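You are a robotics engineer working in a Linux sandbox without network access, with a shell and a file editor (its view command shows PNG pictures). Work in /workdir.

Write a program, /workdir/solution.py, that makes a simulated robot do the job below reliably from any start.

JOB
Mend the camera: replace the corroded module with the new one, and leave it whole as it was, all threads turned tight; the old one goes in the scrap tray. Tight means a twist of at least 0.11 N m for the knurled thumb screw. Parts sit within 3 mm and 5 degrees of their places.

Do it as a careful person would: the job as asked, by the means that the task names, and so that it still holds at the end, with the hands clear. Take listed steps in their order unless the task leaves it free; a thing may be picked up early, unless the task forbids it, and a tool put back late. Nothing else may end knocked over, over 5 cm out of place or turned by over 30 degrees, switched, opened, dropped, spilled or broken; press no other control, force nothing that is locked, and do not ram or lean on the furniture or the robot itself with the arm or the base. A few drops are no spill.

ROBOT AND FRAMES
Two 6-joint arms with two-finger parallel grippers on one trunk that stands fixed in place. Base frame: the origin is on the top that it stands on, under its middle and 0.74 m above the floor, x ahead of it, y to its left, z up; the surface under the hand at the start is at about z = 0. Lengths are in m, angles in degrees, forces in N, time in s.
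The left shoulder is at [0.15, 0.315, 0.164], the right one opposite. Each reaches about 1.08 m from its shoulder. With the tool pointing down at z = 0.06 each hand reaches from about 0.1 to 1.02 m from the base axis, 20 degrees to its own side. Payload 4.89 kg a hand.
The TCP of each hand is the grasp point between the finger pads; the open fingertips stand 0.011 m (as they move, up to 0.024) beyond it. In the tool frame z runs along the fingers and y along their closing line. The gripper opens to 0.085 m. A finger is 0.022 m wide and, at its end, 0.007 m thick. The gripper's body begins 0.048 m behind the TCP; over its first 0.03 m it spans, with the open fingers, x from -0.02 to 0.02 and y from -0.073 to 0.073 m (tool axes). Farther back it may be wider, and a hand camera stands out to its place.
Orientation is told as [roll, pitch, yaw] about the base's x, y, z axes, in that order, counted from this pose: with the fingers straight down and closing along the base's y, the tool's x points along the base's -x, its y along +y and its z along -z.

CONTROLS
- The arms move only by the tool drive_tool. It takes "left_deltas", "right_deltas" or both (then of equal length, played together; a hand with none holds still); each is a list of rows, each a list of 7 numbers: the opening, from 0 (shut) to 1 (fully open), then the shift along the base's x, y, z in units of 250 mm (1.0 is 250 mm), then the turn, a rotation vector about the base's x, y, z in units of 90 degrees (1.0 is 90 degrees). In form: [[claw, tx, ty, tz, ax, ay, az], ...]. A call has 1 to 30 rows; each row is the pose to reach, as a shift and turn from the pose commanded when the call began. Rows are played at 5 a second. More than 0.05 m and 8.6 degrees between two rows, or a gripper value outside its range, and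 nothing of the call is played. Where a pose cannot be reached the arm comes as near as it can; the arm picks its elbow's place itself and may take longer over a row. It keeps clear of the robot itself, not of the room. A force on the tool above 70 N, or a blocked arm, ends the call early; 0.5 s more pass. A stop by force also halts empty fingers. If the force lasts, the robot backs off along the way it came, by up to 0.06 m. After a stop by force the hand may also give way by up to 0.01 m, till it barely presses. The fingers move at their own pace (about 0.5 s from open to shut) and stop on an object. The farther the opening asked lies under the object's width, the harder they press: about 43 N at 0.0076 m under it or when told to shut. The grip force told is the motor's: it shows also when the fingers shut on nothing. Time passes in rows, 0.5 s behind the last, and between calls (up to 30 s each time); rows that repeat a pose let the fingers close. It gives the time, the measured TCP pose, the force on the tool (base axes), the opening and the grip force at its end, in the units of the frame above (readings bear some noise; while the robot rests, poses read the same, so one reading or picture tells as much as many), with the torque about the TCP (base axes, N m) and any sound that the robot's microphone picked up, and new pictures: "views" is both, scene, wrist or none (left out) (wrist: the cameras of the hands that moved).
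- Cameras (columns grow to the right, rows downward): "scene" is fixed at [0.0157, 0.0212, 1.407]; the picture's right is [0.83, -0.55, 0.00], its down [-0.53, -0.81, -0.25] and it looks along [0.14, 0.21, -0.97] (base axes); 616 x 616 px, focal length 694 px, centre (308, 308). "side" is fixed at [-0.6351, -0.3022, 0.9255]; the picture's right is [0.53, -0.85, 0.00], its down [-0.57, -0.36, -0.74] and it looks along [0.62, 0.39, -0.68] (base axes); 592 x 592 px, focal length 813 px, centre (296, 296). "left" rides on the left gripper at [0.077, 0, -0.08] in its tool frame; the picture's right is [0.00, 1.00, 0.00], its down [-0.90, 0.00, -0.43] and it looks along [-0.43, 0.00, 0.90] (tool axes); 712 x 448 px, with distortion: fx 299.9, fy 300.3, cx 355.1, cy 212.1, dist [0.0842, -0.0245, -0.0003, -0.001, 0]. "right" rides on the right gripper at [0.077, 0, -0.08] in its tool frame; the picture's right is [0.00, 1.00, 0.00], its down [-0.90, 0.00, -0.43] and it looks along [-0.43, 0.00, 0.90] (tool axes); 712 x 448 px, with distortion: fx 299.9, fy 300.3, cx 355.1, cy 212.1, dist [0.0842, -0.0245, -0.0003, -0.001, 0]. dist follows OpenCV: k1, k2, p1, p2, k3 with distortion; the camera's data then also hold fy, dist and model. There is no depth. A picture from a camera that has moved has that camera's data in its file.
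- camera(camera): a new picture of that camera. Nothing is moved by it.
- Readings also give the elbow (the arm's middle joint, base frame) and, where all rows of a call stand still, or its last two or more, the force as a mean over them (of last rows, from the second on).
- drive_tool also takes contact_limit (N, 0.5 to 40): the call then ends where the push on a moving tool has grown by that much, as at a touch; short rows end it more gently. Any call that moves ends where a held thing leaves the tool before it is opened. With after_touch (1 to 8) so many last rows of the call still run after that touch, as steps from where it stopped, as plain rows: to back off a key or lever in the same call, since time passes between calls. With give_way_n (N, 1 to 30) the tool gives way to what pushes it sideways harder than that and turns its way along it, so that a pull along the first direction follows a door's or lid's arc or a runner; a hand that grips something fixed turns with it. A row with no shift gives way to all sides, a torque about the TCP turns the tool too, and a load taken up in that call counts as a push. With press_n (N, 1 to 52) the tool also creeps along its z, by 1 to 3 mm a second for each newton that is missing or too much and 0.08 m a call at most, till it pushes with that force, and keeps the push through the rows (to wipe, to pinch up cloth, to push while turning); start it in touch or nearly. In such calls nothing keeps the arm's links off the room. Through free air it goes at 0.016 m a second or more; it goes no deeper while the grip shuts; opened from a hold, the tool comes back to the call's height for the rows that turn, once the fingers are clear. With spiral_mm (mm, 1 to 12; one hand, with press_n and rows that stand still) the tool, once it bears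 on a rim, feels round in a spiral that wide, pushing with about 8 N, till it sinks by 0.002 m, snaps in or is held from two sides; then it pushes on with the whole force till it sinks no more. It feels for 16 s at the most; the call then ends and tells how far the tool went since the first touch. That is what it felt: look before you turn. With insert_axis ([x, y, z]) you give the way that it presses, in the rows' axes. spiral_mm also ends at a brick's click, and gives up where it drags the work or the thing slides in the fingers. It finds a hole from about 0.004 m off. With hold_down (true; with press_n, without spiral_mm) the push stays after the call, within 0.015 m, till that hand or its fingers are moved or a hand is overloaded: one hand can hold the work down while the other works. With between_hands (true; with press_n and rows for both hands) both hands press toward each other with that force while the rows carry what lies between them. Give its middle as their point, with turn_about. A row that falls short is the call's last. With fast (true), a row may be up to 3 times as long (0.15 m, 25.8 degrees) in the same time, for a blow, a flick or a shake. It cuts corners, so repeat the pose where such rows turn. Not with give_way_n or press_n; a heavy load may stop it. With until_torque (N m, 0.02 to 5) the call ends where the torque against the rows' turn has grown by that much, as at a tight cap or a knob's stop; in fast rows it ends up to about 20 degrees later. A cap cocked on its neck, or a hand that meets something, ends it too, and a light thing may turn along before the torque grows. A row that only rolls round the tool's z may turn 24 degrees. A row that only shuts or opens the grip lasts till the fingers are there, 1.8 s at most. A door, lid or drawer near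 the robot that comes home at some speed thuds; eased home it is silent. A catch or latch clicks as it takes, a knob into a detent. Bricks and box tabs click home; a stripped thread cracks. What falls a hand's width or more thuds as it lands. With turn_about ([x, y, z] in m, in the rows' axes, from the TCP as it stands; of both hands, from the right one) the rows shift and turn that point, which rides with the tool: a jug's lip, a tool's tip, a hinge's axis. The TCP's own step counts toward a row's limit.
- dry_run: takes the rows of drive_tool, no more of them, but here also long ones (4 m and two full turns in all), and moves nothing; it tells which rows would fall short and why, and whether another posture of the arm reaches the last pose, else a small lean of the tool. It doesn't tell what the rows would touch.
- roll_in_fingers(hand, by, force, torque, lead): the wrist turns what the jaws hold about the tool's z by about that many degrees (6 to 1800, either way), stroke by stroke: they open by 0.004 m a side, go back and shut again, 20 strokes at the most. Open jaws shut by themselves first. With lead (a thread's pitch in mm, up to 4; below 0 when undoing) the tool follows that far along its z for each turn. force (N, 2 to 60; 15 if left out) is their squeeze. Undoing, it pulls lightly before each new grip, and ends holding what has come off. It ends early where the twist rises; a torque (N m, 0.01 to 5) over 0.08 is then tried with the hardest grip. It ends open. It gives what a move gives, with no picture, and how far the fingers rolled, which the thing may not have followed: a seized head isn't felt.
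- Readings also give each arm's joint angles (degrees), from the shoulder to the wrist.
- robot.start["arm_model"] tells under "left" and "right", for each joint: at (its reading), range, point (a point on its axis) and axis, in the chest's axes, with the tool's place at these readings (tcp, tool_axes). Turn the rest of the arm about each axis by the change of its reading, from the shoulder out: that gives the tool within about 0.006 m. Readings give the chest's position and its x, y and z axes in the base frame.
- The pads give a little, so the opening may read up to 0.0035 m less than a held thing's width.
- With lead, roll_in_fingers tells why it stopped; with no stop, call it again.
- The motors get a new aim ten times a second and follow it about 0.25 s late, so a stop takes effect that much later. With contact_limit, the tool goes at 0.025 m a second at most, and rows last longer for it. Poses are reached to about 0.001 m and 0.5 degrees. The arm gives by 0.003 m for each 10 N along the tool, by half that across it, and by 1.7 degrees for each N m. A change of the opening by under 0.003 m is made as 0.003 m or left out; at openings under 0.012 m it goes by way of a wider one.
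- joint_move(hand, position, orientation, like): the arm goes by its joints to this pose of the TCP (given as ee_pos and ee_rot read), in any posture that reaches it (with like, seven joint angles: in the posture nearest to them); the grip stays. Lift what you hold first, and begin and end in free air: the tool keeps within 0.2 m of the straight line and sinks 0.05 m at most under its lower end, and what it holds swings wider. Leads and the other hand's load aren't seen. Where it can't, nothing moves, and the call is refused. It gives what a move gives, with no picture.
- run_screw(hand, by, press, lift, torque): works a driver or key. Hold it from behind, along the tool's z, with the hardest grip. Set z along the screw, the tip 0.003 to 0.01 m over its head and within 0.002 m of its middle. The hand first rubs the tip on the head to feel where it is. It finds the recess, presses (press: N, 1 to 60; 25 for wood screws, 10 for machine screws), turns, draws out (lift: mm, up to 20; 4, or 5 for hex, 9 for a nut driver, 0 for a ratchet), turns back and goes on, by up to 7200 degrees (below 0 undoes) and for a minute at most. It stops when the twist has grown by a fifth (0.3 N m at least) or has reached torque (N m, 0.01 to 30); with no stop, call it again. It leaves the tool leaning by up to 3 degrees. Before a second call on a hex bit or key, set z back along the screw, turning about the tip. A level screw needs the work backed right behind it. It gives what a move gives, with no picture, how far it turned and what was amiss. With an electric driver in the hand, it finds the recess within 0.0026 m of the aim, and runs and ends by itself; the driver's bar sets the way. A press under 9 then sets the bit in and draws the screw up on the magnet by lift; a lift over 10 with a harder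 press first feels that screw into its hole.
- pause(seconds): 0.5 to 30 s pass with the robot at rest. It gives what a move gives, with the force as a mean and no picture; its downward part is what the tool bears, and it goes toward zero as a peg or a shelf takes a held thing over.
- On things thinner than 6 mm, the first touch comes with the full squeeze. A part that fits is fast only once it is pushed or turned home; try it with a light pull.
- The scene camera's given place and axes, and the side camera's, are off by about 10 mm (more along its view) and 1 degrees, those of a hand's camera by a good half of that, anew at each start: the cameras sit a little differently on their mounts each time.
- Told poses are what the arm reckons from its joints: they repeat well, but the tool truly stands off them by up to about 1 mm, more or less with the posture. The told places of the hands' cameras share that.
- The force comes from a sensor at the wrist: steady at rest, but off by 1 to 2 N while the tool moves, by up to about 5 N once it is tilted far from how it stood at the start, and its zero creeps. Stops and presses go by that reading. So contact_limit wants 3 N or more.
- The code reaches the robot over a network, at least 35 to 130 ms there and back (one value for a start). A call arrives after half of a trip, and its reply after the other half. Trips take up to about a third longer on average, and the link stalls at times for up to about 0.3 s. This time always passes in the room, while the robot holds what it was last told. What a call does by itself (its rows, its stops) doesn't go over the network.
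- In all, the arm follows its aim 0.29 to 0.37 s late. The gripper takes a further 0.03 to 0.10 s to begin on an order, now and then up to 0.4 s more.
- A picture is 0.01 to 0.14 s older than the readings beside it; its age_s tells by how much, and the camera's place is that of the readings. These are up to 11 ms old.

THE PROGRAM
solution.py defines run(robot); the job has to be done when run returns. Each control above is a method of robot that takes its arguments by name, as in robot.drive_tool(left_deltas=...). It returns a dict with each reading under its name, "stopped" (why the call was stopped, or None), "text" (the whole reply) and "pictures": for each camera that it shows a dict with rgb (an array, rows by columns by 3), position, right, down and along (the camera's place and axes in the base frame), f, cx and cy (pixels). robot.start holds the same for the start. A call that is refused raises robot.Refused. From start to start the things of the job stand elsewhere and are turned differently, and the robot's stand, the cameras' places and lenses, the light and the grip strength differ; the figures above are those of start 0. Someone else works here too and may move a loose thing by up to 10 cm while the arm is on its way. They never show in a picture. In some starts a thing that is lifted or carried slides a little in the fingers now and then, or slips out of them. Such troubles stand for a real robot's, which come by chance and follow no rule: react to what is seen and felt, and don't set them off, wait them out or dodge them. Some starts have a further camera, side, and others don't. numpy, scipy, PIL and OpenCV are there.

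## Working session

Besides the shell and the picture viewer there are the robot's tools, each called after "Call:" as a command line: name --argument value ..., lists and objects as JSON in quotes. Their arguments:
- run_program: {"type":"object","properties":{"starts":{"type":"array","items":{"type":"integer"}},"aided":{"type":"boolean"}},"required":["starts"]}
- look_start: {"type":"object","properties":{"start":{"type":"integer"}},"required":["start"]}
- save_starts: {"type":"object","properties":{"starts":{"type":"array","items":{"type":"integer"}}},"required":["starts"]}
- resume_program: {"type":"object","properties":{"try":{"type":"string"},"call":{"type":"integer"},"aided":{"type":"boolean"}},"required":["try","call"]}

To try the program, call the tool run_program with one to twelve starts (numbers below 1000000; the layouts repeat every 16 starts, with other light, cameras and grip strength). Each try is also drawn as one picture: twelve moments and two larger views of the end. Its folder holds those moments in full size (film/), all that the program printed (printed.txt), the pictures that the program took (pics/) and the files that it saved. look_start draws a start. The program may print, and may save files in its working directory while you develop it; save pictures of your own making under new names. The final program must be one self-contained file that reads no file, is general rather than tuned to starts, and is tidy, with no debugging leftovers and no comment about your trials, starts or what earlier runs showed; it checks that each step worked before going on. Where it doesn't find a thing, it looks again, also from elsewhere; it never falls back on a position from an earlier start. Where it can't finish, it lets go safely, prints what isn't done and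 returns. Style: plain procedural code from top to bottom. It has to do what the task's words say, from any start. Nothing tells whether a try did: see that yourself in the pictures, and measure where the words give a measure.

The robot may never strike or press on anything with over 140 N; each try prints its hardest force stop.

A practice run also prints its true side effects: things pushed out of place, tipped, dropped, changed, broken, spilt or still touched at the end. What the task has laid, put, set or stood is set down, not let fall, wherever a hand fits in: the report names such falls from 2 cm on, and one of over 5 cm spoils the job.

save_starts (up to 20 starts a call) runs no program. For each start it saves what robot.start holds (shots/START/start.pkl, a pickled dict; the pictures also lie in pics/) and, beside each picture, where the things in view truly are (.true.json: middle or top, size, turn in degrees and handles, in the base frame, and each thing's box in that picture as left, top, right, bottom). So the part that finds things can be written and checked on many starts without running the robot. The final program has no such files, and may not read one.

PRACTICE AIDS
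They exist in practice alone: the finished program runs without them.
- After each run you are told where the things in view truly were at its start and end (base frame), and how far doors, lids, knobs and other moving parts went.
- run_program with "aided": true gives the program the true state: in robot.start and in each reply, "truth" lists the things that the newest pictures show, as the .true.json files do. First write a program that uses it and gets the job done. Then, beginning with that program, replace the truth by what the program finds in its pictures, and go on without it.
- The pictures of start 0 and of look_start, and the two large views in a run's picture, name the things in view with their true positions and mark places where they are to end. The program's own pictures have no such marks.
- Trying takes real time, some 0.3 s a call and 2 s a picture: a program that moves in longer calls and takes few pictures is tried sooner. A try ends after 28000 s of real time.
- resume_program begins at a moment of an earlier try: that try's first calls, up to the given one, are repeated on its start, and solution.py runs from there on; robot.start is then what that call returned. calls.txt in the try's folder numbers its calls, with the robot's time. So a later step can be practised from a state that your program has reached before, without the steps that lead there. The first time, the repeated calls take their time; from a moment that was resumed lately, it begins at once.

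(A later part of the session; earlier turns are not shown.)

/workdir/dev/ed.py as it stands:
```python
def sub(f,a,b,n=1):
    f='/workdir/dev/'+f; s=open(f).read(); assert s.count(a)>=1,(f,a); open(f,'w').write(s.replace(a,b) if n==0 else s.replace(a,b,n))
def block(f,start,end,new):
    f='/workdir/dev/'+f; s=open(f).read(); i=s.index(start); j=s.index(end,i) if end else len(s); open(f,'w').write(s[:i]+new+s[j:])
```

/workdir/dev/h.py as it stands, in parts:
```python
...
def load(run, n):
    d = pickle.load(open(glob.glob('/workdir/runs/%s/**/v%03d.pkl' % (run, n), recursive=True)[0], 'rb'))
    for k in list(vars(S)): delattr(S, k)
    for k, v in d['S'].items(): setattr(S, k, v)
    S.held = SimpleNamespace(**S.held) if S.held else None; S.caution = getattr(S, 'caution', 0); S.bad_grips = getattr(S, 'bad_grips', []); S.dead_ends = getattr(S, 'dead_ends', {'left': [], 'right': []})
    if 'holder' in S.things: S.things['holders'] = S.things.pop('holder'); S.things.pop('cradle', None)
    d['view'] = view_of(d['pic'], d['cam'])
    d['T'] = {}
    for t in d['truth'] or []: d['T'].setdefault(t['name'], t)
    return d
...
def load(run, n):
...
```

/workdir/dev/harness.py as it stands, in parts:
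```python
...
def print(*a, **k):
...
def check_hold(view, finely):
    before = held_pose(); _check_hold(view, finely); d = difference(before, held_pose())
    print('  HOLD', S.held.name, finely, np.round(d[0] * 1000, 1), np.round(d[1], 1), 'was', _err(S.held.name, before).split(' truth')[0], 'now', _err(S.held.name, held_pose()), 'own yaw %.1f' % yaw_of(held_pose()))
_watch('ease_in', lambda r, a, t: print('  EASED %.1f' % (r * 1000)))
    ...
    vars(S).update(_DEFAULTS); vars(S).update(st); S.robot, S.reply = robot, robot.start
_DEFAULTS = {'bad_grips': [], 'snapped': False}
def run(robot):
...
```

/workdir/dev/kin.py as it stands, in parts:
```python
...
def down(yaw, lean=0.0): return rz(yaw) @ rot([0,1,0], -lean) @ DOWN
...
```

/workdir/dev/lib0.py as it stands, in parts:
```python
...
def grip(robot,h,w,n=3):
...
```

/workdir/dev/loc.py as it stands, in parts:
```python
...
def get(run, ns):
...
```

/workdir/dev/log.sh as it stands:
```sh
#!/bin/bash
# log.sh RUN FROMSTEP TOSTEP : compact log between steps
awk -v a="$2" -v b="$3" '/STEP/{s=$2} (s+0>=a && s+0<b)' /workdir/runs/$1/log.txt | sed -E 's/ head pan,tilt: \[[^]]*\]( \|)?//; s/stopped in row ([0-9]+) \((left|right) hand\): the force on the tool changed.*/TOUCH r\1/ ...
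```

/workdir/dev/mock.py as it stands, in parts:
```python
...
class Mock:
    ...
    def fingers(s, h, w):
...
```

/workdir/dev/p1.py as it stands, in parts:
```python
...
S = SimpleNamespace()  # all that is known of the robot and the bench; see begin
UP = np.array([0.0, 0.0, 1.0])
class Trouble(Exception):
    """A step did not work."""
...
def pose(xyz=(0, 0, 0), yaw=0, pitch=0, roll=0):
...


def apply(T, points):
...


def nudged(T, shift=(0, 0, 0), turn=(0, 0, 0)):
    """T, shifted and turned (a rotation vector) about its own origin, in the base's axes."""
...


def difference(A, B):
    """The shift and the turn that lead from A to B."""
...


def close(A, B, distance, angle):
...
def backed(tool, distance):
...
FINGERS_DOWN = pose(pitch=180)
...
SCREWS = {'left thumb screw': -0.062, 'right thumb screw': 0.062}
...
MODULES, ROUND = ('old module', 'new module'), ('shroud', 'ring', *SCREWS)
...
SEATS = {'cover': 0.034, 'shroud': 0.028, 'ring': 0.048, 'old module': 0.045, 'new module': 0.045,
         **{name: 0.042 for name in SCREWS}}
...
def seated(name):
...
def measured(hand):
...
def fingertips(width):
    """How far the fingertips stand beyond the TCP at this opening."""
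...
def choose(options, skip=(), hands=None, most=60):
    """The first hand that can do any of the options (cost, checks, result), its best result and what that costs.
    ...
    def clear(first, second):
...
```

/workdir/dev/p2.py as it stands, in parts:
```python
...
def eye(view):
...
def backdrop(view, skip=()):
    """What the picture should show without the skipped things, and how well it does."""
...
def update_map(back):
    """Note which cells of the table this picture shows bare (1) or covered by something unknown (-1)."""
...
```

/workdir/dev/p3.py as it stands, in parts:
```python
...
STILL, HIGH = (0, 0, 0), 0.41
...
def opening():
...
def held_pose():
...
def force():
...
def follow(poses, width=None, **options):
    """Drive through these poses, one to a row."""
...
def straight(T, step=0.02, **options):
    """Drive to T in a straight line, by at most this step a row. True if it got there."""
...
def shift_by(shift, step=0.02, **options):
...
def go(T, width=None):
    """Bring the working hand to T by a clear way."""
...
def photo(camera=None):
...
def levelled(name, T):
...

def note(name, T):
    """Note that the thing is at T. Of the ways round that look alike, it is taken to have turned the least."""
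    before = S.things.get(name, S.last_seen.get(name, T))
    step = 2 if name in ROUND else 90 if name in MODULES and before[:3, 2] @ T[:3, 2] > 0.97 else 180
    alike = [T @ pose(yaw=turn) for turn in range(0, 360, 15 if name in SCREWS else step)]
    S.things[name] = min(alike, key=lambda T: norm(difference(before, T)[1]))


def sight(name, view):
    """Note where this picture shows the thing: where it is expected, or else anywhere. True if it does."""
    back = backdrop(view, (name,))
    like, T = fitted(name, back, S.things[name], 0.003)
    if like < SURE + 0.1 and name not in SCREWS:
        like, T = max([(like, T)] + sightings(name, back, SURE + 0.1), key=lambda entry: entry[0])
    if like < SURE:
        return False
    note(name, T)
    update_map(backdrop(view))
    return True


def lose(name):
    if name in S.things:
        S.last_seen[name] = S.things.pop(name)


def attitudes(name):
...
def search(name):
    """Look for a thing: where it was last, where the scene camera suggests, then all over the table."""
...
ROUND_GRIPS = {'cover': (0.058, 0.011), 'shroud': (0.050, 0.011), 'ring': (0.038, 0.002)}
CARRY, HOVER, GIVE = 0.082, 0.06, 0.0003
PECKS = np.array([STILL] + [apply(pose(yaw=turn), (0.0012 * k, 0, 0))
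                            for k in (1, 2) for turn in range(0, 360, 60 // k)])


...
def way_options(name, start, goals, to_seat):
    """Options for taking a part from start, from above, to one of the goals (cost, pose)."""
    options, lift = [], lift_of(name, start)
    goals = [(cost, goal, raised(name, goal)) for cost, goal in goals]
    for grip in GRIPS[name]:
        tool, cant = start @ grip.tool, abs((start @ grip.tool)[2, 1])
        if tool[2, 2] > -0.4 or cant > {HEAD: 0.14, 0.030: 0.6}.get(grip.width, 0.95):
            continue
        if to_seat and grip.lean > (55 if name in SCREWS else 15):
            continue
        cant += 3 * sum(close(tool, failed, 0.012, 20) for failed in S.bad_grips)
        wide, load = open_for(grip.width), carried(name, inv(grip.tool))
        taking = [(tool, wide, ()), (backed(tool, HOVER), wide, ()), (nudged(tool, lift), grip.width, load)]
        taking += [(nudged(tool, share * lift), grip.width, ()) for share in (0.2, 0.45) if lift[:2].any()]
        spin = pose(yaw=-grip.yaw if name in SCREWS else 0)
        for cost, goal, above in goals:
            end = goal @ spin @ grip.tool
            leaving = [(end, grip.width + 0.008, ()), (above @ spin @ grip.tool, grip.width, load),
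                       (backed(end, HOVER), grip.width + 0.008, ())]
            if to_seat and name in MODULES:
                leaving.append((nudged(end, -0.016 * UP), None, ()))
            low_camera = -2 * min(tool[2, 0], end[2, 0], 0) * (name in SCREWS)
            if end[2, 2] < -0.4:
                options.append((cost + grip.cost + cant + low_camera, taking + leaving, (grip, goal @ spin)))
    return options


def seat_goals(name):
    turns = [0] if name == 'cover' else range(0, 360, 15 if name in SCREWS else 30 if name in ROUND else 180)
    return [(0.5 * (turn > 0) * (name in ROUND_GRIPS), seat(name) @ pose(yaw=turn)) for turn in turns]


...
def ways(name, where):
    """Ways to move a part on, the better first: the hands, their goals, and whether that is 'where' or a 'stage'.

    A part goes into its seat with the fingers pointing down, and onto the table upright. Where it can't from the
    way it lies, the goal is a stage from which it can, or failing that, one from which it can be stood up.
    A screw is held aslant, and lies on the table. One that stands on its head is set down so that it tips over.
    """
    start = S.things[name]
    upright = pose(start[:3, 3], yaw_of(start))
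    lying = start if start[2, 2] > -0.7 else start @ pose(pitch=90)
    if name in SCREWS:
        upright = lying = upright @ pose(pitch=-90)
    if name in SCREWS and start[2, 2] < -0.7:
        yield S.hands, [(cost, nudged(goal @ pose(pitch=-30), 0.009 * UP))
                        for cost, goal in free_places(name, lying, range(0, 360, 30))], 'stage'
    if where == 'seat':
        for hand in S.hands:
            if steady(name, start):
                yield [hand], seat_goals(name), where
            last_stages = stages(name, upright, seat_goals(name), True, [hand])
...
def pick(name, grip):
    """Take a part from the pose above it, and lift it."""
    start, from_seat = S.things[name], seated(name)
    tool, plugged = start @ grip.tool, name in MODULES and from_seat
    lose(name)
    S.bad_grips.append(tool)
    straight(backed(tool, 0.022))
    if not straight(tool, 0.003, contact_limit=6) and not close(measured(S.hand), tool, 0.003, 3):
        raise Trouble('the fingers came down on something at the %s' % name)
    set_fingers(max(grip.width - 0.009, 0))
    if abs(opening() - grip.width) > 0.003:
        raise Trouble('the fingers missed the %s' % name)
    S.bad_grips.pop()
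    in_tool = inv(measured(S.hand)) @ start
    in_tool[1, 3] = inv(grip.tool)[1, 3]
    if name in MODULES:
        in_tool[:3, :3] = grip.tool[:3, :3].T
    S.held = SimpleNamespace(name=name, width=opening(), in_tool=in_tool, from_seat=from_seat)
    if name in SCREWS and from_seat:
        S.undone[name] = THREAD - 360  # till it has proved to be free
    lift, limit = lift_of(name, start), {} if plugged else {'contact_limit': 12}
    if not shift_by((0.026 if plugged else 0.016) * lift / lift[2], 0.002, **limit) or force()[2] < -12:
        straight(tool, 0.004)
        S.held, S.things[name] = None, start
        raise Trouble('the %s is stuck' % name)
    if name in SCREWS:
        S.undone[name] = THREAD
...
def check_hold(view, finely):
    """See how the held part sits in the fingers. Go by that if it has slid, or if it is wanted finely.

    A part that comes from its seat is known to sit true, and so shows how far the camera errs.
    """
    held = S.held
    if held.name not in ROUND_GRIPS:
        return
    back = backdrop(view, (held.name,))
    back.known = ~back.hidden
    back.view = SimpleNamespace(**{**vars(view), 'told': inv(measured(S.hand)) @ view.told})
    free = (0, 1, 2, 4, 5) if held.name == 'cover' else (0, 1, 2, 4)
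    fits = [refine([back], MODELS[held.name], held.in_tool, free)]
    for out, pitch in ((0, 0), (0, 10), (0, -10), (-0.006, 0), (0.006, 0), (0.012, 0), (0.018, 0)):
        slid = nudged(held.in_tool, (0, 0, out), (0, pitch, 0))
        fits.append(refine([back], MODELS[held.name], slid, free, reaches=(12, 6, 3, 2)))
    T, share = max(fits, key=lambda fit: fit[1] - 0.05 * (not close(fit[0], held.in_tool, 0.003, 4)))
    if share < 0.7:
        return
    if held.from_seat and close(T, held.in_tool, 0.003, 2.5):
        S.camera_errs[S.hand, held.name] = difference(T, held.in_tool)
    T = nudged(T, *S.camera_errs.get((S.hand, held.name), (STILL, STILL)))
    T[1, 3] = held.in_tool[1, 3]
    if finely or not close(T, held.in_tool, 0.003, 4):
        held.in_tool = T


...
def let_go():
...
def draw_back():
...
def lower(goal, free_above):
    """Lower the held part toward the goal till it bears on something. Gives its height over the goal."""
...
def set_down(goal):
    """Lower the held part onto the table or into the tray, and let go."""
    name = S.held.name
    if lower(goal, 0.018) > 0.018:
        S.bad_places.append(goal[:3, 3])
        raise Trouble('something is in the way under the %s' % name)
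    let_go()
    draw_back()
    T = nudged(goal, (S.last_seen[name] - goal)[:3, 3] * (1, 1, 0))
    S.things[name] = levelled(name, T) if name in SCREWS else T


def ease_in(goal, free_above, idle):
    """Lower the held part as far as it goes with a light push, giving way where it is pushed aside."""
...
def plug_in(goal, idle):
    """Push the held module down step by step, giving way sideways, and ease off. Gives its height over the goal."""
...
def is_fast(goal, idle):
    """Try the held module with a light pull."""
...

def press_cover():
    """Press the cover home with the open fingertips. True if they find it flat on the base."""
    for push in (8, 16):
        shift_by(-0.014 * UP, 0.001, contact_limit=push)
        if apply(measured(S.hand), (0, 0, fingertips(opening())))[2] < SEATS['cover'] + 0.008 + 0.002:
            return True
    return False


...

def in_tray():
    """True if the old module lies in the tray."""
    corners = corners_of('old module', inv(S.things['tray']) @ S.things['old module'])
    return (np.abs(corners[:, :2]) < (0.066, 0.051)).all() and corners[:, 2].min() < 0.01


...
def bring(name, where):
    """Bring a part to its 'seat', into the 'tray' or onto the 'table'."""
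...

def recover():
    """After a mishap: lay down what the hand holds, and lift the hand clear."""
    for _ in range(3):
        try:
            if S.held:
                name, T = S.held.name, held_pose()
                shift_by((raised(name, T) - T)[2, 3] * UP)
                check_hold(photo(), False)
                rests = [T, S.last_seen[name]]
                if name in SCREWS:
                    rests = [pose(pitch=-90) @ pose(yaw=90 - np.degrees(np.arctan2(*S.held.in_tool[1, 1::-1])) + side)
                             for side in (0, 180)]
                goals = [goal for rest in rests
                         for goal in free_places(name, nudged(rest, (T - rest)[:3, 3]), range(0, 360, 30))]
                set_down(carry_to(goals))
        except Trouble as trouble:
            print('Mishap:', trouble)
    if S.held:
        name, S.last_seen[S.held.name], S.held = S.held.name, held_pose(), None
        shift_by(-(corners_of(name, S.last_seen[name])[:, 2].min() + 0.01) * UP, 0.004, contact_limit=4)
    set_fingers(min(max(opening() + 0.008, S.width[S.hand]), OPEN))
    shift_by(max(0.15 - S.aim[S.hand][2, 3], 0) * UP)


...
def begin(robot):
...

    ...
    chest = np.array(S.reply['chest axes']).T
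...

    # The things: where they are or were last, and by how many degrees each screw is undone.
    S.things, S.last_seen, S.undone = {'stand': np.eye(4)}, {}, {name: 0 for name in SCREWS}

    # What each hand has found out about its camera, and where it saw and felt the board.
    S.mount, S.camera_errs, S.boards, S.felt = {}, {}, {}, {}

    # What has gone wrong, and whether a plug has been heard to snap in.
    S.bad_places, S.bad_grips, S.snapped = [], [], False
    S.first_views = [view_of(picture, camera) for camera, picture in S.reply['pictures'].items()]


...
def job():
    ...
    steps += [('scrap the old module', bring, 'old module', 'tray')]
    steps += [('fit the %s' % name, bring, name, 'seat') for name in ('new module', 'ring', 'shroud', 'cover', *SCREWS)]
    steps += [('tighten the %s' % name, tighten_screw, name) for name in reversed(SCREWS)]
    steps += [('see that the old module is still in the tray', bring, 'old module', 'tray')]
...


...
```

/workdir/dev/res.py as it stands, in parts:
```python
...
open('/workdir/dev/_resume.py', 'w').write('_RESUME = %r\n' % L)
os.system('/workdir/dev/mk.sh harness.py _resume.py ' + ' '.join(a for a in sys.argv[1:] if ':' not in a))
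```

```bash
cd /workdir; cat > /tmp/st2.py <<'E'
import re,glob,sys,numpy as np
g=lambda s: np.array(s.strip('[]').split(),float)
for part,out in (('shroud',7),('ring',8),('cover',6)):
    rows=[]
    for f in sorted(glob.glob('runs/04[0-7]*/log.txt')):
        txt=open(f).read()
        m=re.search(r"Done: [^\n]*\n((?:(?!Done:).)*?)Done: fit the %s"%part,txt,re.S)
        if not m: continue
        seg=m[1]
        if 'DROP' in seg or 'slipped' in seg or 'LOCATE' in seg.split('EASED')[0]: continue
        first=seg.split('Mishap')[0]
        mv=[g(x) for x in re.findall(r'FIT %s .*?moved (\[.*?\])'%part,first.split('HOLD')[0])]
        h=re.search(r'HOLD %s True (\[.*?\])'%part,first)
        e=re.findall(r'EASED (\S+)',first)
        if not h or not mv: continue
        tot=np.sum(mv,0)[:2]
        # tool yaw at pick and at hold check
        y1=float(re.findall(r'pick>set_fingers \d+ \[.*?\] \[.*?, .*?, (.*?)\]',first)[0])
        y2=float(re.findall(r'\d+ \[.*?\] \[.*?, .*?, (.*?)\] F',first.split('HOLD')[0])[-1])
        u=lambda y: np.array([np.cos(np.radians(y)),np.sin(np.radians(y))])
        rows.append((f.split('/')[1],tot@u(y1),g(h[1])[:2]@u(y2),e))
    a=np.array([[r[1],r[2],r[1]+r[2]] for r in rows])
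    print(part,len(rows),'table fit along x: %.2f+-%.2f; hold: %.2f+-%.2f; sum (hold vs chain) %.2f+-%.2f'%tuple(np.c_[a.mean(0),a.std(0)].ravel()),'max',np.abs(a).max(0).round(1))
    for r in rows:
        if len(r[3])>1 or abs(r[1]+r[2])>1.2: print('   ',r[0],'%.1f %.1f sum %.1f'%(r[1],r[2],r[1]+r[2]),' '.join(r[3]))
E
python3 /tmp/st2.py; dev/log.sh 047_start163 5 9 200 | grep "HOLD\|FIT\|pick>shift"
```

```text
shroud 30 table fit along x: 0.61+-0.82; hold: -1.03+-1.13; sum (hold vs chain) -0.42+-1.11 max [1.7 3.1 2.6]
    043_start100 1.3 -2.3 sum -1.0 4.7 4.5 4.8 1.2
    043_start104 1.4 -2.3 sum -1.0 5.5 6.0 6.0 5.6 0.4
    043_start125 -1.3 -1.3 sum -2.6 0.7
    043_start131 0.6 1.4 sum 2.0 19.3 19.3 19.1 18.9 18.2 1.2
    046_start116 0.2 -1.4 sum -1.2 0.5
    046_start122 -0.6 -1.4 sum -2.0 0.9
    046_start124 0.9 0.4 sum 1.3 19.2 19.3 19.3 0.5
    047_start114 -0.9 -1.0 sum -1.9 0.4
    047_start161 0.9 -2.4 sum -1.5 19.2 19.2 21.1 2.1 1.9
    047_start163 1.1 -3.1 sum -2.1 19.1 18.8 18.7 19.0 19.2 19.4 19.2 18.8 5.0 5.2 5.6 6.0 5.8 5.9 5.7 5.5 5.5 5.8 5.7
    047_start164 -0.3 -0.7 sum -1.0 5.0 4.8 4.9 0.6
    047_start175 1.3 1.2 sum 2.6 0.4
ring 29 table fit along x: 0.87+-0.73; hold: -0.75+-1.29; sum (hold vs chain) 0.12+-1.04 max [2.4 3.5 3.4]
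    043_start104 0.2 -0.3 sum -0.1 16.1 16.6 17.0 16.5 0.3
    043_start109 1.4 -2.4 sum -1.0 15.3 16.2 15.9 -0.6
    043_start131 0.1 0.4 sum 0.5 15.3 16.7 16.7 -0.3
    043_start143 0.9 -1.5 sum -0.6 16.0 16.2 15.5 1.2
    046_start115 2.4 -3.5 sum -1.1 15.9 16.0 16.4 16.7 15.9 0.8
    046_start117 0.4 0.0 sum 0.4 15.4 16.3 15.9 -0.3
    046_start121 2.2 -3.5 sum -1.3 16.1 16.2 16.8 1.6
    046_start124 -0.0 2.0 sum 2.0 15.0 15.5 -1.3
    047_start166 1.1 -2.1 sum -1.1 17.0 17.5 17.5 16.9 1.1
    047_start170 1.5 0.7 sum 2.2 17.2 17.7 16.6 15.6 15.3 16.5 17.2 17.2 17.3 17.4 16.3 0.5
    047_start175 2.0 1.4 sum 3.4 16.0 15.9 16.7 17.4 17.3 17.3 15.9 0.4
cover 31 table fit along x: 0.08+-0.68; hold: -0.18+-0.80; sum (hold vs chain) -0.10+-0.69 max [1.6 1.9 2.1]
    046_start116 -0.5 -1.3 sum -1.8 -0.5
    046_start126 1.3 0.7 sum 2.1 1.9
    047_start163 -0.5 -1.5 sum -2.0 4.1 4.3 4.6 4.8 4.2 0.0
   c127 326 r pick>shift 10 [0.2243,-0.2698,0.0806] [-0.1,0.1,-44.8] F [0.0,-0.8,-1.3] Tz 0.01 w 0.058 
  HOLD cover False [0. 0. 0.] [0. 0. 0.] was err [ 0.  -0.1 -0.5] now err [ 0.  -0.1 -0.5] truth [0.333,-0.548,0.11] yaw 0.0 tilt 0 own yaw 0.2
  FIT cover like 0.98 [ 334.3 -548.     0. ] z([0. 0. 1.]) y0.3 moved [ 1.  -0.2  0. ] [0.  0.  0.2] err [ 1.3  0.  -0.5] truth [0.333,-0.548,0.028] yaw 0.0 tilt 0
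   c140 353 r pick>shift 10 [0.2244,-0.2697,0.0764] [0.0,0.2,-44.9] F [-0.6,-0.7,-1.0] Tz -0.01 w 0.0499 
  HOLD shroud False [0. 0. 0.] [0. 0. 0.] was err [-0.8  0.3  0.4] now err [-0.8  0.3  0.4] truth [0.194,-0.088,0.1] yaw 45.0 tilt 0 own yaw 44.9
  FIT shroud like 0.93 [ 1.951e+02 -8.740e+01  1.000e-01] z([0. 0. 1.]) y45.1 moved [1.4 0.5 0. ] [0. 0. 0.] err [ 1.1 -0.4  0.1] truth [0.194,-0.087,0.018] yaw 45.0 tilt 0
   c153 383 r pick>shift 10 [0.2244,-0.2698,0.0887] [0.0,-0.1,-45.0] F [-0.5,-0.9,-0.6] Tz 0.0 w 0.038 
  HOLD ring False [0. 0. 0.] [0. 0. 0.] was err [-0.   0.3 -0.1] now err [-0.   0.3 -0.1] truth [0.134,-0.068,0.087] yaw 0.0 tilt 0 own yaw -0.0
  FIT ring like 0.99 [ 1.353e+02 -6.860e+01  1.000e-01] z([0. 0. 1.]) y0.1 moved [ 1.7 -0.5  0. ] [0. 0. 0.] err [ 1.3 -0.6  0.1] truth [0.134,-0.068,0.005] yaw 0.0 tilt 0
  FIT tray like 0.96 [ 517.7 -372.9    0. ] z([0. 0. 1.]) y101.8 moved [ 0.  -0.7  0. ] [ 0.   0.  -0.7] err [-0.3  0.1 -0. ] truth None yaw -78.0 tilt None
   c170 418 r pick>shift 14 [0.2245,-0.2695,0.0868] [0.1,-0.1,-45.2] F [-0.1,-0.4,-0.7] Tz -0.01 w 0.0299 heard: pop
  HOLD old module False [0. 0. 0.] [0. 0. 0.] was err [-0.1  0.2  0.1] now err [-0.1  0.2  0.1] truth [0.518,-0.373,0.103] yaw -15.0 tilt 1 own yaw -15.0
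  FIT tray like 0.95 [ 518.4 -372.5    0. ] z([0. 0. 1.]) y102.2 moved [0.7 0.4 0. ] [0.  0.  0.3] err [ 0.4  0.5 -0. ] truth None yaw -78.0 tilt None
  FIT old module like 0.78 [ 519.4 -373.9   25. ] z([0. 0. 1.]) y-15.5 moved [ 1.3 -0.9  0. ] [ 0.   0.  -0.5] err [ 1.4 -0.9 -0. ] truth [0.518,-0.373,0.025] yaw -15.0 tilt 0
```

```bash
cd /workdir; cat > /tmp/tr2.py <<'E'
import pickle,glob,sys
for run in sorted(glob.glob('/workdir/runs/04[0-7]*')):
    fs=sorted(glob.glob(run+'/v*.pkl'))
    if len(fs)<40 or 'is mended' not in open(run+'/log.txt').read(): continue
    d=pickle.load(open(fs[-1],'rb'))
    t={x['name']:x for x in d['truth'] or []}
    r=[(n[:6],t[n].get('tilt'),t[n]['centre'][2]) for n in ('new module','infrared lamp ring','lens shroud','dome cover') if n in t]
    if len(r)<4 or any(x[1] for x in r) or [x[2] for x in r]!=[0.045,0.053,0.046,0.062]: print(run[-12:],r)
E
python3 /tmp/tr2.py; python3 - <<'E'
import pickle,glob
d=pickle.load(open(sorted(glob.glob('/workdir/runs/047_start163/v*.pkl'))[-1],'rb'))
for t in d['truth']:
    if 'module' in t['name']: print(t)
E
cat runs/047_start163/printed.txt | tail; grep -c . runs/047_start163/calls.txt; grep -n "heard" runs/047_start163/log.txt | sed -E 's/\[.*heard/ heard/' | cut -c1-120
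```

```text
043_start131 [('new mo', 1, 0.045), ('infrar', 1, 0.053), ('lens s', 0, 0.046), ('dome c', 0, 0.062)]
043_start143 [('new mo', 1, 0.045), ('infrar', 1, 0.053), ('lens s', 0, 0.046), ('dome c', 0, 0.062)]
046_start114 [('new mo', 2, 0.045), ('infrar', 2, 0.053), ('lens s', 0, 0.046), ('dome c', 0, 0.062)]
046_start122 [('new mo', 2, 0.045), ('infrar', 2, 0.053), ('lens s', 0, 0.046), ('dome c', 0, 0.062)]
046_start127 [('new mo', 1, 0.045), ('infrar', 1, 0.053), ('lens s', 0, 0.046), ('dome c', 0, 0.062)]
047_start161 [('new mo', 2, 0.045), ('infrar', 2, 0.053), ('lens s', 0, 0.046), ('dome c', 0, 0.062)]
047_start163 [('new mo', 4, 0.046), ('infrar', 4, 0.054), ('lens s', 0, 0.046), ('dome c', 0, 0.062)]
047_start164 [('new mo', 1, 0.045), ('infrar', 1, 0.053), ('lens s', 0, 0.046), ('dome c', 0, 0.062)]
{'name': 'new module', 'centre': [0.223, -0.27, 0.046], 'size': [0.03, 0.03, 0.042], 'yaw': 135.0, 'tilt': 4, 'foot_top_z': [0.024, 0.069]}
{'name': 'corroded module', 'centre': [0.518, -0.373, 0.025], 'size': [0.03, 0.03, 0.042], 'yaw': -15.0, 'tilt': 0, 'foot_top_z': [0.004, 0.046]}
Mishap: the shroud does not go into its place
The right thumb screw is tightened to 0.18 N m.
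The left thumb screw is tightened to 0.19 N m.
The camera is mended.
567
223:   c170 418 r pick>shift_by>straight 14  heard: pop
309:   c236 548 r plug_in>shift_by>straight 2  heard: snap
```

```bash
cd /workdir; cat > /tmp/tr3.py <<'E'
import pickle,glob,sys
for run in sys.argv[1:]:
    out=[];last=None
    for f in sorted(glob.glob('/workdir/runs/%s/v*.pkl'%run)):
        d=pickle.load(open(f,'rb'))
        t=[x for x in d['truth'] or [] if x['name']=='new module']
        if t and 0.044<t[0]['centre'][2]<0.048 and t[0]['tilt']!=last:
            last=t[0]['tilt']; out.append((f[-8:-4],last,[n for n in ('ring','shroud','cover') if n in d['S']['things'] and abs(d['S']['things'][n][2,3]-{'ring':.048,'shroud':.028,'cover':.034}[n])<0.002]))
    print(run,out)
E
python3 /tmp/tr3.py 043_start131 043_start143 046_start114 046_start122 046_start127 047_start161 047_start164 047_start175 047_start166 047_start170;  dev/log.sh 047_start161 11 12 200 | sed -E 's/ r (put_in|ease_in|lower)>/ /; s/Tz.* w [0-9.]+//' | awk '/HOLD shroud True/{n++} n==1' | cut -c1-120
```

```text
043_start131 [('v037', 1, [])]
043_start143 [('v034', 1, [])]
046_start114 [('v049', 0, []), ('v063', 4, ['ring', 'shroud']), ('v068', 2, ['ring', 'shroud'])]
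046_start122 [('v035', 0, []), ('v043', 2, ['ring', 'shroud'])]
046_start127 [('v034', 0, []), ('v038', 3, []), ('v041', 2, []), ('v042', 1, ['ring'])]
047_start161 [('v034', 1, []), ('v038', 0, ['ring']), ('v042', 2, ['ring', 'shroud'])]
047_start164 [('v030', 0, []), ('v045', 1, ['ring', 'shroud'])]
047_start175 [('v033', 1, []), ('v037', 0, ['ring'])]
047_start166 [('v040', 1, []), ('v044', 0, ['ring'])]
047_start170 [('v034', 0, [])]
  HOLD shroud True [-1.7  1.7  0.7] [-0. -0. -0.] was err [ 0.6 -1.3 -0.1] now err [-1.1  0.5  0.6] truth [0.224,-0.269,
   c277 579 r shift_part>carry_to>go 2 [0.2268,-0.2719,0.1145] [0.0,0.0,-45.5] F [0.4,0.5,-0.7]  
   c278 581 shift 9 [0.2267,-0.272,0.0798] [0.4,-0.3,-45.5] F [0.3,0.3,-0.5]  TOUCH r9
   c279 582 shift 2 [0.2269,-0.2721,0.0803] [0.4,-0.3,-45.5] F [0.7,0.2,-0.7]  
   c280 584 shift 13 [0.2267,-0.272,0.0792] [0.4,-0.3,-45.5] F [0.1,0.4,-0.1]  TOUCH r4
  EASED 19.2
   c281 585 shift 2 [0.2268,-0.2721,0.0826] [0.4,-0.3,-45.5] F [0.7,0.5,-0.9]  
   c282 586 r shift_part>put_in>straight 2 [0.2279,-0.2717,0.0826] [0.4,-0.3,-45.5] F [0.4,0.0,-0.8]  
   c283 587 shift 17 [0.2276,-0.2721,0.0793] [0.3,-0.3,-45.5] F [0.8,0.2,1.0]  TOUCH r4
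   c284 588 shift 2 [0.2276,-0.2721,0.0793] [0.3,-0.3,-45.5] F [1.0,0.2,0.4]  
   c285 589 shift 13 [0.2278,-0.2721,0.0792] [0.4,-0.3,-45.5] F [1.1,0.3,0.8]  TOUCH r3
  EASED 19.2
   c286 590 shift 2 [0.2276,-0.2718,0.0821] [0.4,-0.3,-45.5] F [0.4,-0.1,-0.5]  
   c287 592 r shift_part>put_in>straight 2 [0.2277,-0.2709,0.0821] [0.4,-0.3,-45.5] F [0.3,0.2,-0.3]  
   c288 593 shift 17 [0.228,-0.2709,0.0812] [0.4,-0.3,-45.5] F [0.5,0.4,0.5]  TOUCH r3
   c289 594 shift 2 [0.228,-0.2709,0.0812] [0.4,-0.3,-45.5] F [0.6,0.3,0.0]  
   c290 595 shift 14 [0.2283,-0.271,0.0811] [0.4,-0.3,-45.5] F [1.0,0.4,0.7]  TOUCH r4
  EASED 21.1
   c291 596 shift 2 [0.2278,-0.2711,0.084] [0.4,-0.3,-45.5] F [0.5,0.0,-0.3]  
   c292 597 r shift_part>put_in>straight 2 [0.2268,-0.2711,0.0841] [0.4,-0.3,-45.5] F [0.8,0.2,-0.7]  
   c293 601 shift 18 [0.2261,-0.2713,0.0622] [0.4,-0.3,-45.5] F [0.4,0.2,0.0]  TOUCH r14
   c294 602 shift 2 [0.226,-0.2713,0.0622] [0.4,-0.3,-45.5] F [0.5,0.2,0.0]  
   c295 603 shift 4 [0.2261,-0.2712,0.0621] [0.4,-0.3,-45.5] F [0.5,0.3,0.4]  TOUCH r3
  EASED 2.1
   c296 604 shift 2 [0.226,-0.2713,0.0651] [0.4,-0.3,-45.5] F [0.3,0.4,-0.9]  
   c297 605 r shift_part>put_in>straight 2 [0.2261,-0.2721,0.0648] [0.4,-0.3,-45.5] F [0.2,0.4,-0.9]  
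   c298 606 shift 8 [0.2258,-0.2721,0.0621] [0.4,-0.3,-45.5] F [0.0,0.7,-0.3]  TOUCH r4
   c299 608 shift 2 [0.2258,-0.2721,0.0621] [0.4,-0.3,-45.5] F [0.7,0.6,-0.4]  
   c300 609 shift 4 [0.2259,-0.272,0.0619] [0.4,-0.3,-45.5] F [0.5,0.8,-0.5]  TOUCH r4
  EASED 1.9
   c301 610 let_go>set_fingers 3 [0.2258,-0.272,0.0619] [0.4,-0.3,-45.5] F [0.4,0.8,-0.7]  
   c302 612 draw_back>straight 5 [0.2252,-0.272,0.1219] [0.4,-0.3,-45.5] F [1.1,0.6,-1.1]  
  c303 pic v042 right ['bring','shift_part']
  FIT shroud like 0.88 [ 224.8 -269.8   28. ] z([0. 0. 1.]) y-45.1 moved [0.1 0.5 0. ] [0. 0. 0.] err [-0.2  0.2  0. ] t
```

```bash
cd /workdir; cat > /tmp/pf.py <<'E'
import re,glob
seen={}
for f in sorted(glob.glob('runs/0[34]*/log.txt')):
    cur=[];run=f.split('/')[1]; lean='?'
    for l in open(f):
        m=re.search(r'plug_in>shift_by>straight \d+ \[(.*?)\] \[.*?\] F \[(.*?)\]',l)
        if m: cur.append((float(m[1].split(',')[2])*1000,float(m[2].split(',')[2]),'snap' in l))
        elif "PLAN ('new module', 'seat')" in l: lean=l.split('lean')[1].split()[0]
        elif 'PLUGGED' in l:
            k=[i for i,c in enumerate(cur) if c[2]]
            if k and k[0]>0: seen.setdefault(int(run.split('start')[1]),[]).append((round(max(c[1] for c in cur[:k[0]])),lean,l.split()[1]))
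            cur=[]
print(sorted((max(x[0] for x in v),s,v[-1][1],min(float(x[2]) for x in v)) for s,v in seen.items()))
E
python3 /tmp/pf.py
```

```text
[(10, 109, '7', -0.4), (12, 66, '7', -0.1), (15, 73, '7', -0.4), (15, 104, '7', -0.5), (15, 115, '7', -0.3), (16, 112, '7', 0.1), (16, 113, '7', -0.8), (16, 121, '7', -0.6), (16, 164, '7', -0.1), (17, 123, '7', -0.5), (17, 174, '7', -0.4), (18, 79, '0', 2.1), (18, 82, '7', -0.1), (18, 100, '7', -0.5), (18, 110, '7', -0.3), (18, 125, '7', -0.3), (18, 161, '7', -0.2), (19, 76, '7', -0.4), (19, 80, '7', -0.3), (20, 117, '7', -0.5), (21, 74, '7', -0.3), (21, 75, '7', -0.4), (21, 160, '7', -0.0), (21, 163, '7', -0.4), (21, 167, '7', -0.3), (22, 71, '7', 0.0), (22, 126, '7', -0.2), (22, 170, '7', -0.2), (23, 78, '7', -0.4), (23, 88, '7', -0.3), (24, 101, '7', -0.4), (24, 102, '7', -0.2), (24, 116, '7', 0.1), (24, 165, '7', -0.4), (24, 166, '7', -0.4), (25, 127, '0', -0.7), (26, 119, '7', -0.4), (29, 143, '7', -0.4), (30, 122, '7', 0.1), (30, 131, '7', -1.6), (30, 146, '7', -0.3), (31, 81, '7', -0.3), (31, 114, '7', -0.5), (32, 124, '7', -0.4), (32, 175, '0', -5.6)]
```

```bash
cd /workdir; cat > /tmp/gf.py <<'E'
import pickle,glob
out={}
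for run in sorted(glob.glob('/workdir/runs/04[3-7]*')):
    for f in sorted(glob.glob(run+'/v0[12]*.pkl')):
        d=pickle.load(open(f,'rb')); h=d['S']['held']
        if h and h['name']=='old module':
            out[int(run.split('start')[1])]=d['S']['reply'][d['S']['hand']+'_gripper_force']; break
print(sorted((v,k) for k,v in out.items()))
E
python3 /tmp/gf.py; python3 dev/plug.py 043_start131 046_start124 046_start114 047_start114 046_start122 043_start146| cut -c1-300
```

```text
[(32.3, 119), (32.7, 100), (33.2, 163), (34.7, 109), (35.3, 102), (35.5, 165), (36.3, 146), (37.8, 110), (38.1, 114), (40.3, 112), (40.9, 123), (41.5, 88), (41.6, 167), (42.2, 122), (43.7, 160), (44.2, 164), (44.5, 116), (44.9, 174), (45.2, 127), (45.2, 131), (46.0, 143), (47.3, 170), (49.3, 104), (49.9, 166), (50.5, 161), (51.9, 175), (53.5, 101), (53.6, 126), (53.9, 113)]
== 043_start131
   right lean 7 w 0.03 seat 
    E5.0 6.6/3 6.6/6 6.5/12 6.5/15 6.1/16 6.1/21 4.0/19 4.0/24 4.0/27 3.9/30 0.1/26! 0.1/27 -0.1/32 -0.1/4 P-1.6
    ^-0.1/-6
== 046_start124
   Mishap: the old module slipped out of the fingers
   left lean 7 w 0.03 seat 
    E5.2 6.7/4 6.7/6 6.3/11 6.3/15 5.9/16 5.9/21 4.1/19 4.1/24 4.1/27 4.0/30 4.0/32 1.1/30! 1.2/4 P-0.4
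    ^1.2/-6
== 046_start114
   Mishap: the new module slipped out of the fingers
   left lean 7 w 0.03 seat 
    E5.5 7.0/5 7.0/8 6.5/13 6.5/13 6.2/19 6.2/23 6.1/26 6.1/28 1.7/18! 1.3/21 1.2/24 0.9/28 0.9/33 0.9/4 P-0.5
    ^0.9/-2 ^0.9/-1 ^1.0/-5
== 047_start114
   left lean 7 w 0.03 seat 
    E5.4 7.4/5 7.4/8 7.1/12 6.9/16 6.9/19 6.9/23 6.8/26 6.8/31 4.9/26 1.9/21! 1.8/25 1.8/29 1.7/33 1.7/4 P-0.2
    ^1.7/-2 ^1.7/-2 ^1.8/-4
== 046_start122
   Mishap: the new module slipped out of the fingers
   right lean 7 w 0.03 seat 
    E5.4 6.9/3 6.9/6 6.8/9 6.6/15 6.6/19 6.6/22 6.6/25 6.4/30 1.9/19! 1.6/23 1.5/25 1.4/32 1.5/6 P0.1
    ^1.5/-3
== 043_start146
   left lean 7 w 0.03 seat 
    E5.5 7.0/3 6.9/6 6.6/11 6.3/14 6.1/18 6.1/22 6.1/25 4.2/21 4.2/26 4.1/30 1.4/24! 1.3/27 1.2/33 1.2/3 P-0.3
    ^1.2/-4
```

```bash
cd /workdir; cp dev/p3.py bak/p3_047.py; cat > /tmp/e.py <<'E'
exec(open('/workdir/dev/ed.py').read())
# --- traced parts
sub('p3.py','''    S.things[name] = min(alike, key=lambda T: norm(difference(before, T)[1]))
''','''    S.things[name] = min(alike, key=lambda T: norm(difference(before, T)[1]))
    S.traced.pop(name, None)
''')
sub('p3.py','''    """Note where this picture shows the thing: where it is expected, or else anywhere. True if it does."""
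''','''    """Note where this picture shows the thing: where it is expected, or else anywhere. True if it does.

    Of a part that the hand has traced from its seat, the place is known better than a picture can tell.
    """
''')
sub('p3.py','''    note(name, T)
    update_map(backdrop(view))
''','''    if name not in S.traced or not close(T, S.things[name], 0.0035, 4):
        note(name, T)
    update_map(backdrop(view))
''')
sub('p3.py','''        S.last_seen[name] = S.things.pop(name)
''','''        S.last_seen[name] = S.things.pop(name)
    S.traced.pop(name, None)
''')
sub('p3.py','''        cant += 3 * sum(close(tool, failed, 0.012, 20) for failed in S.bad_grips)
''','''        doubt = 3 * sum(close(tool, failed, 0.012, 20) for failed in S.bad_grips)
        doubt += 1.5 * (name in S.traced and S.traced[name].grip is not grip)  # going back alike cancels the errors
''')
sub('p3.py','''(cost + grip.cost + cant + low_camera, taking + leaving, (grip, goal @ spin))''','''(cost + grip.cost + cant + doubt + low_camera, taking + leaving, (grip, goal @ spin))''')
sub('p3.py','''[(0.5 * (turn > 0) * (name in ROUND_GRIPS)''','''[(1.5 * (turn > 0) * (name in ROUND_GRIPS)''')
sub('p3.py','''    tool, plugged = start @ grip.tool, name in MODULES and from_seat
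    lose(name)
''','''    tool, plugged = start @ grip.tool, name in MODULES and from_seat
    traced = name in ROUND_GRIPS and (from_seat or name in S.traced and S.traced[name].hand == S.hand)
    lose(name)
''')
sub('p3.py','''    S.held = SimpleNamespace(name=name, width=opening(), in_tool=in_tool, from_seat=from_seat)
''','''    S.held = SimpleNamespace(name=name, hand=S.hand, grip=grip, width=opening(), in_tool=in_tool,
                             from_seat=from_seat, traced=traced)
''')
sub('p3.py','''    """See how the held part sits in the fingers. Go by that if it has slid, or if it is wanted finely.
''','''    """See how the held part sits in the fingers. Go by that if it has slid, or is wanted finely and not traced.
''')
sub('p3.py','''    if finely or not close(T, held.in_tool, 0.003, 4):
        held.in_tool = T
''','''    if finely and not held.traced or not close(T, held.in_tool, 0.003, 4):
        held.in_tool, held.traced = T, False
''')
sub('p3.py','''    name = S.held.name
    if lower(goal, 0.018) > 0.018:''','''    held, name = S.held, S.held.name
    if lower(goal, 0.018) > 0.018:''')
sub('p3.py','''    S.things[name] = levelled(name, T) if name in SCREWS else T
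''','''    S.things[name] = levelled(name, T) if name in SCREWS else T
    if held.traced:
        S.traced[name] = held
''')
sub('p3.py','''    """After a mishap: lay down what the hand holds, and lift the hand clear."""
    for _ in range(3):
        try:
            if S.held:
                name, T = S.held.name, held_pose()
''','''    """After a mishap: lay down what the hand holds, and lift the hand clear."""
    S.rocked = True
    for _ in range(3):
        try:
            if S.held:
                name, T, S.held.traced = S.held.name, held_pose(), False
''')
sub('p3.py','''    # The things: where they are or were last, and by how many degrees each screw is undone.
    S.things, S.last_seen, S.undone = {'stand': np.eye(4)}, {}, {name: 0 for name in SCREWS}
''','''    # The things: where they are or were last, and by how many degrees each screw is undone.
    S.things, S.last_seen, S.undone = {'stand': np.eye(4)}, {}, {name: 0 for name in SCREWS}

    # The parts that lie just as a hand has brought them from their seats, each with how it was held.
    S.traced = {}
''')
sub('p3.py','''    # What has gone wrong, and whether a plug has been heard to snap in.
    S.bad_places, S.bad_grips, S.snapped = [], [], False
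''','''    # What has gone wrong, whether the plug has been heard to snap in, and whether the module may be off level.
    S.bad_places, S.bad_grips, S.snapped, S.rocked = [], [], False, False
''')
sub('p3.py','''    start = S.things[name]
    if not sight(name, photo()):
        lose(name)
    return name in S.things and close(start, S.things[name], 0.008, 10)
''','''    start = S.things[name]
    if not (sight(name, photo()) and close(start, S.things[name], 0.008, 10)):
        lose(name)
    return name in S.things
''')
# --- putting in
block('p3.py','def press_cover():','def in_tray():','''def press_module(goal):
    """Press the loose module home with the fingertips, one on either side of its lens."""
    width = 0.019
    tools = [backed(goal @ pose((0, 0, 0.0025), yaw) @ FINGERS_DOWN, fingertips(width)) for yaw in range(0, 360, 90)]
    tool = choose([(0, [(backed(T, HOVER), width, ()), (T, width, ()), (backed(T, -0.018), None, ())], T)
                   for T in tools], ('new module',), [S.hand])[1]
    if tool is None:
        raise Trouble('there is no room to press the new module')
    go(backed(tool, HOVER), width)
    idle = force()
    straight(tool, 0.003, contact_limit=6)
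    for _ in range(20):
        height = (measured(S.hand) - tool)[2, 3]
        if not -0.002 < height < 0.008 or (force() - idle)[2] > (25 if S.snapped else 50):
            break
        shift_by(-0.0013 * UP)
    draw_back()
    if not (S.snapped and abs(height) < 0.002):
        S.things['new module'] = nudged(goal @ pose(yaw=90), 0.006 * UP)
        raise Trouble('the plug of the new module does not go home')


def press_cover():
    """Press the cover home with the open fingertips, and feel that it lies flat on the base."""
    for push in (8, 16):
        shift_by(-0.014 * UP, 0.001, contact_limit=push)
        if apply(measured(S.hand), (0, 0, fingertips(opening())))[2] < SEATS['cover'] + 0.008 + 0.002:
            return
    raise Trouble('the cover does not lie flat on the base')


def work_in(goal, idle):
    """Lower the held part into its seat, trying round about on each ledge that it catches on. True if it is down."""
    name, ledge = S.held.name, np.inf
    height = ease_in(goal, 0.022 if name in ('ring', *SCREWS) else 0.015, idle)
    while True:
        if name in MODULES and height < 0.0075:
            height = plug_in(goal, idle)
        if height < (0.007 if name in SCREWS else 0.002):
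            return True
        if height < ledge - 0.008:
            pecks = list(1.5 * PECKS[:6] if name in MODULES else PECKS if ledge == np.inf else PECKS[:6])
            centre, ledge = S.aim[S.hand], height
        if not pecks:
            return False
        S.rocked |= name == 'shroud' and (height > 0.01 or norm(pecks[0]) > 0.002)
        shift_by(0.003 * UP)
        straight(nudged(centre, pecks.pop(0) + (S.aim[S.hand] - centre)[2, 3] * UP))
        height = ease_in(goal, 0.1, idle)


def put_in(goal):
    """Put the held part into its seat, and let go."""
    name, idle, S.snapped = S.held.name, force(), False
    if not work_in(goal, idle) or (name in MODULES and S.snapped and not is_fast(goal, idle)):
        if name in MODULES:  # its plug, which is hard to see, may stand crosswise
            S.held.in_tool = S.held.in_tool @ pose(yaw=90)
        raise Trouble('the %s does not go into its place' % name)
    if name == 'ring':  # pressing it down sets the module level on its plug
        S.rocked = not follow([nudged(S.aim[S.hand], -depth * UP) for depth in (0.002, 0.004, *[0.006] * 5, 0)])
    let_go()
    if name == 'cover':
        press_cover()
    draw_back()
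    if name in MODULES and not S.snapped:  # it has slid in the fingers
        press_module(goal)
    S.things[name] = goal


''')
sub('p3.py','''PECKS = np.array([STILL] + [apply(pose(yaw=turn), (0.0012 * k, 0, 0))
                            for k in (1, 2) for turn in range(0, 360, 60 // k)])
''','''PECKS = np.array([apply(pose(yaw=turn), (0.0012 * k, 0, 0)) for k in (1, 2) for turn in range(0, 360, 60 // k)])
''')
sub('p3.py','''def recover():
''','''def fit_shroud():
    """Fit the shroud. Where that may have rocked the module, take it off again and fit the ring anew."""
    for _ in range(3):
        if S.rocked:
            if seated('shroud'):
                bring('shroud', 'table')
            bring('ring', 'seat')
        bring('shroud', 'seat')
        if not S.rocked:
            return


def recover():
''')
sub('p3.py','''    steps += [('fit the %s' % name, bring, name, 'seat') for name in ('new module', 'ring', 'shroud', 'cover', *SCREWS)]
''','''    steps += [('fit the %s' % name, bring, name, 'seat') for name in ('new module', 'ring')]
    steps += [('fit the shroud', fit_shroud)]
    steps += [('fit the %s' % name, bring, name, 'seat') for name in ('cover', *SCREWS)]
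''')
sub('harness.py',"_DEFAULTS = {'bad_grips': [], 'snapped': False}","_DEFAULTS = {'bad_grips': [], 'snapped': False, 'rocked': False, 'traced': {}}")
sub('harness.py',"print('  HOLD', S.held.name, finely,","print('  HOLD', S.held.name, finely, 'traced' * S.held.traced,")
sub('h.py',"S.caution = getattr(S, 'caution', 0);","S.caution = getattr(S, 'caution', 0); S.traced = getattr(S, 'traced', {});")
E
python3 /tmp/e.py; awk 'length>120' dev/p?.py; cat dev/res.py; grep -n "snap" dev/mock.py
```

```text
"""res.py RUN:STEP ... [extra.py]: build solution.py that goes on after that step; prints the calls to resume at"""
import sys, zlib, base64, pickle, os
L = []
for a in [a for a in sys.argv[1:] if ':' in a]:
    run, step = a.split(':'); raw = open('/workdir/runs/%s/s%02d.pkl' % (run, int(step)), 'rb').read()
    L.append(base64.b64encode(zlib.compress(raw)).decode()); print(run, 'resume at call', pickle.loads(raw)[2])
open('/workdir/dev/_resume.py', 'w').write('_RESUME = %r\n' % L)
os.system('/workdir/dev/mk.sh harness.py _resume.py ' + ' '.join(a for a in sys.argv[1:] if ':' not in a))
122:        return s.reply(None, 'snap' * bool(s.held and s.held[0] == 'new module' and abs(s.W['new module'][2, 3] - 0.045) < 1e-4 and s.F[2] > 0))
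```

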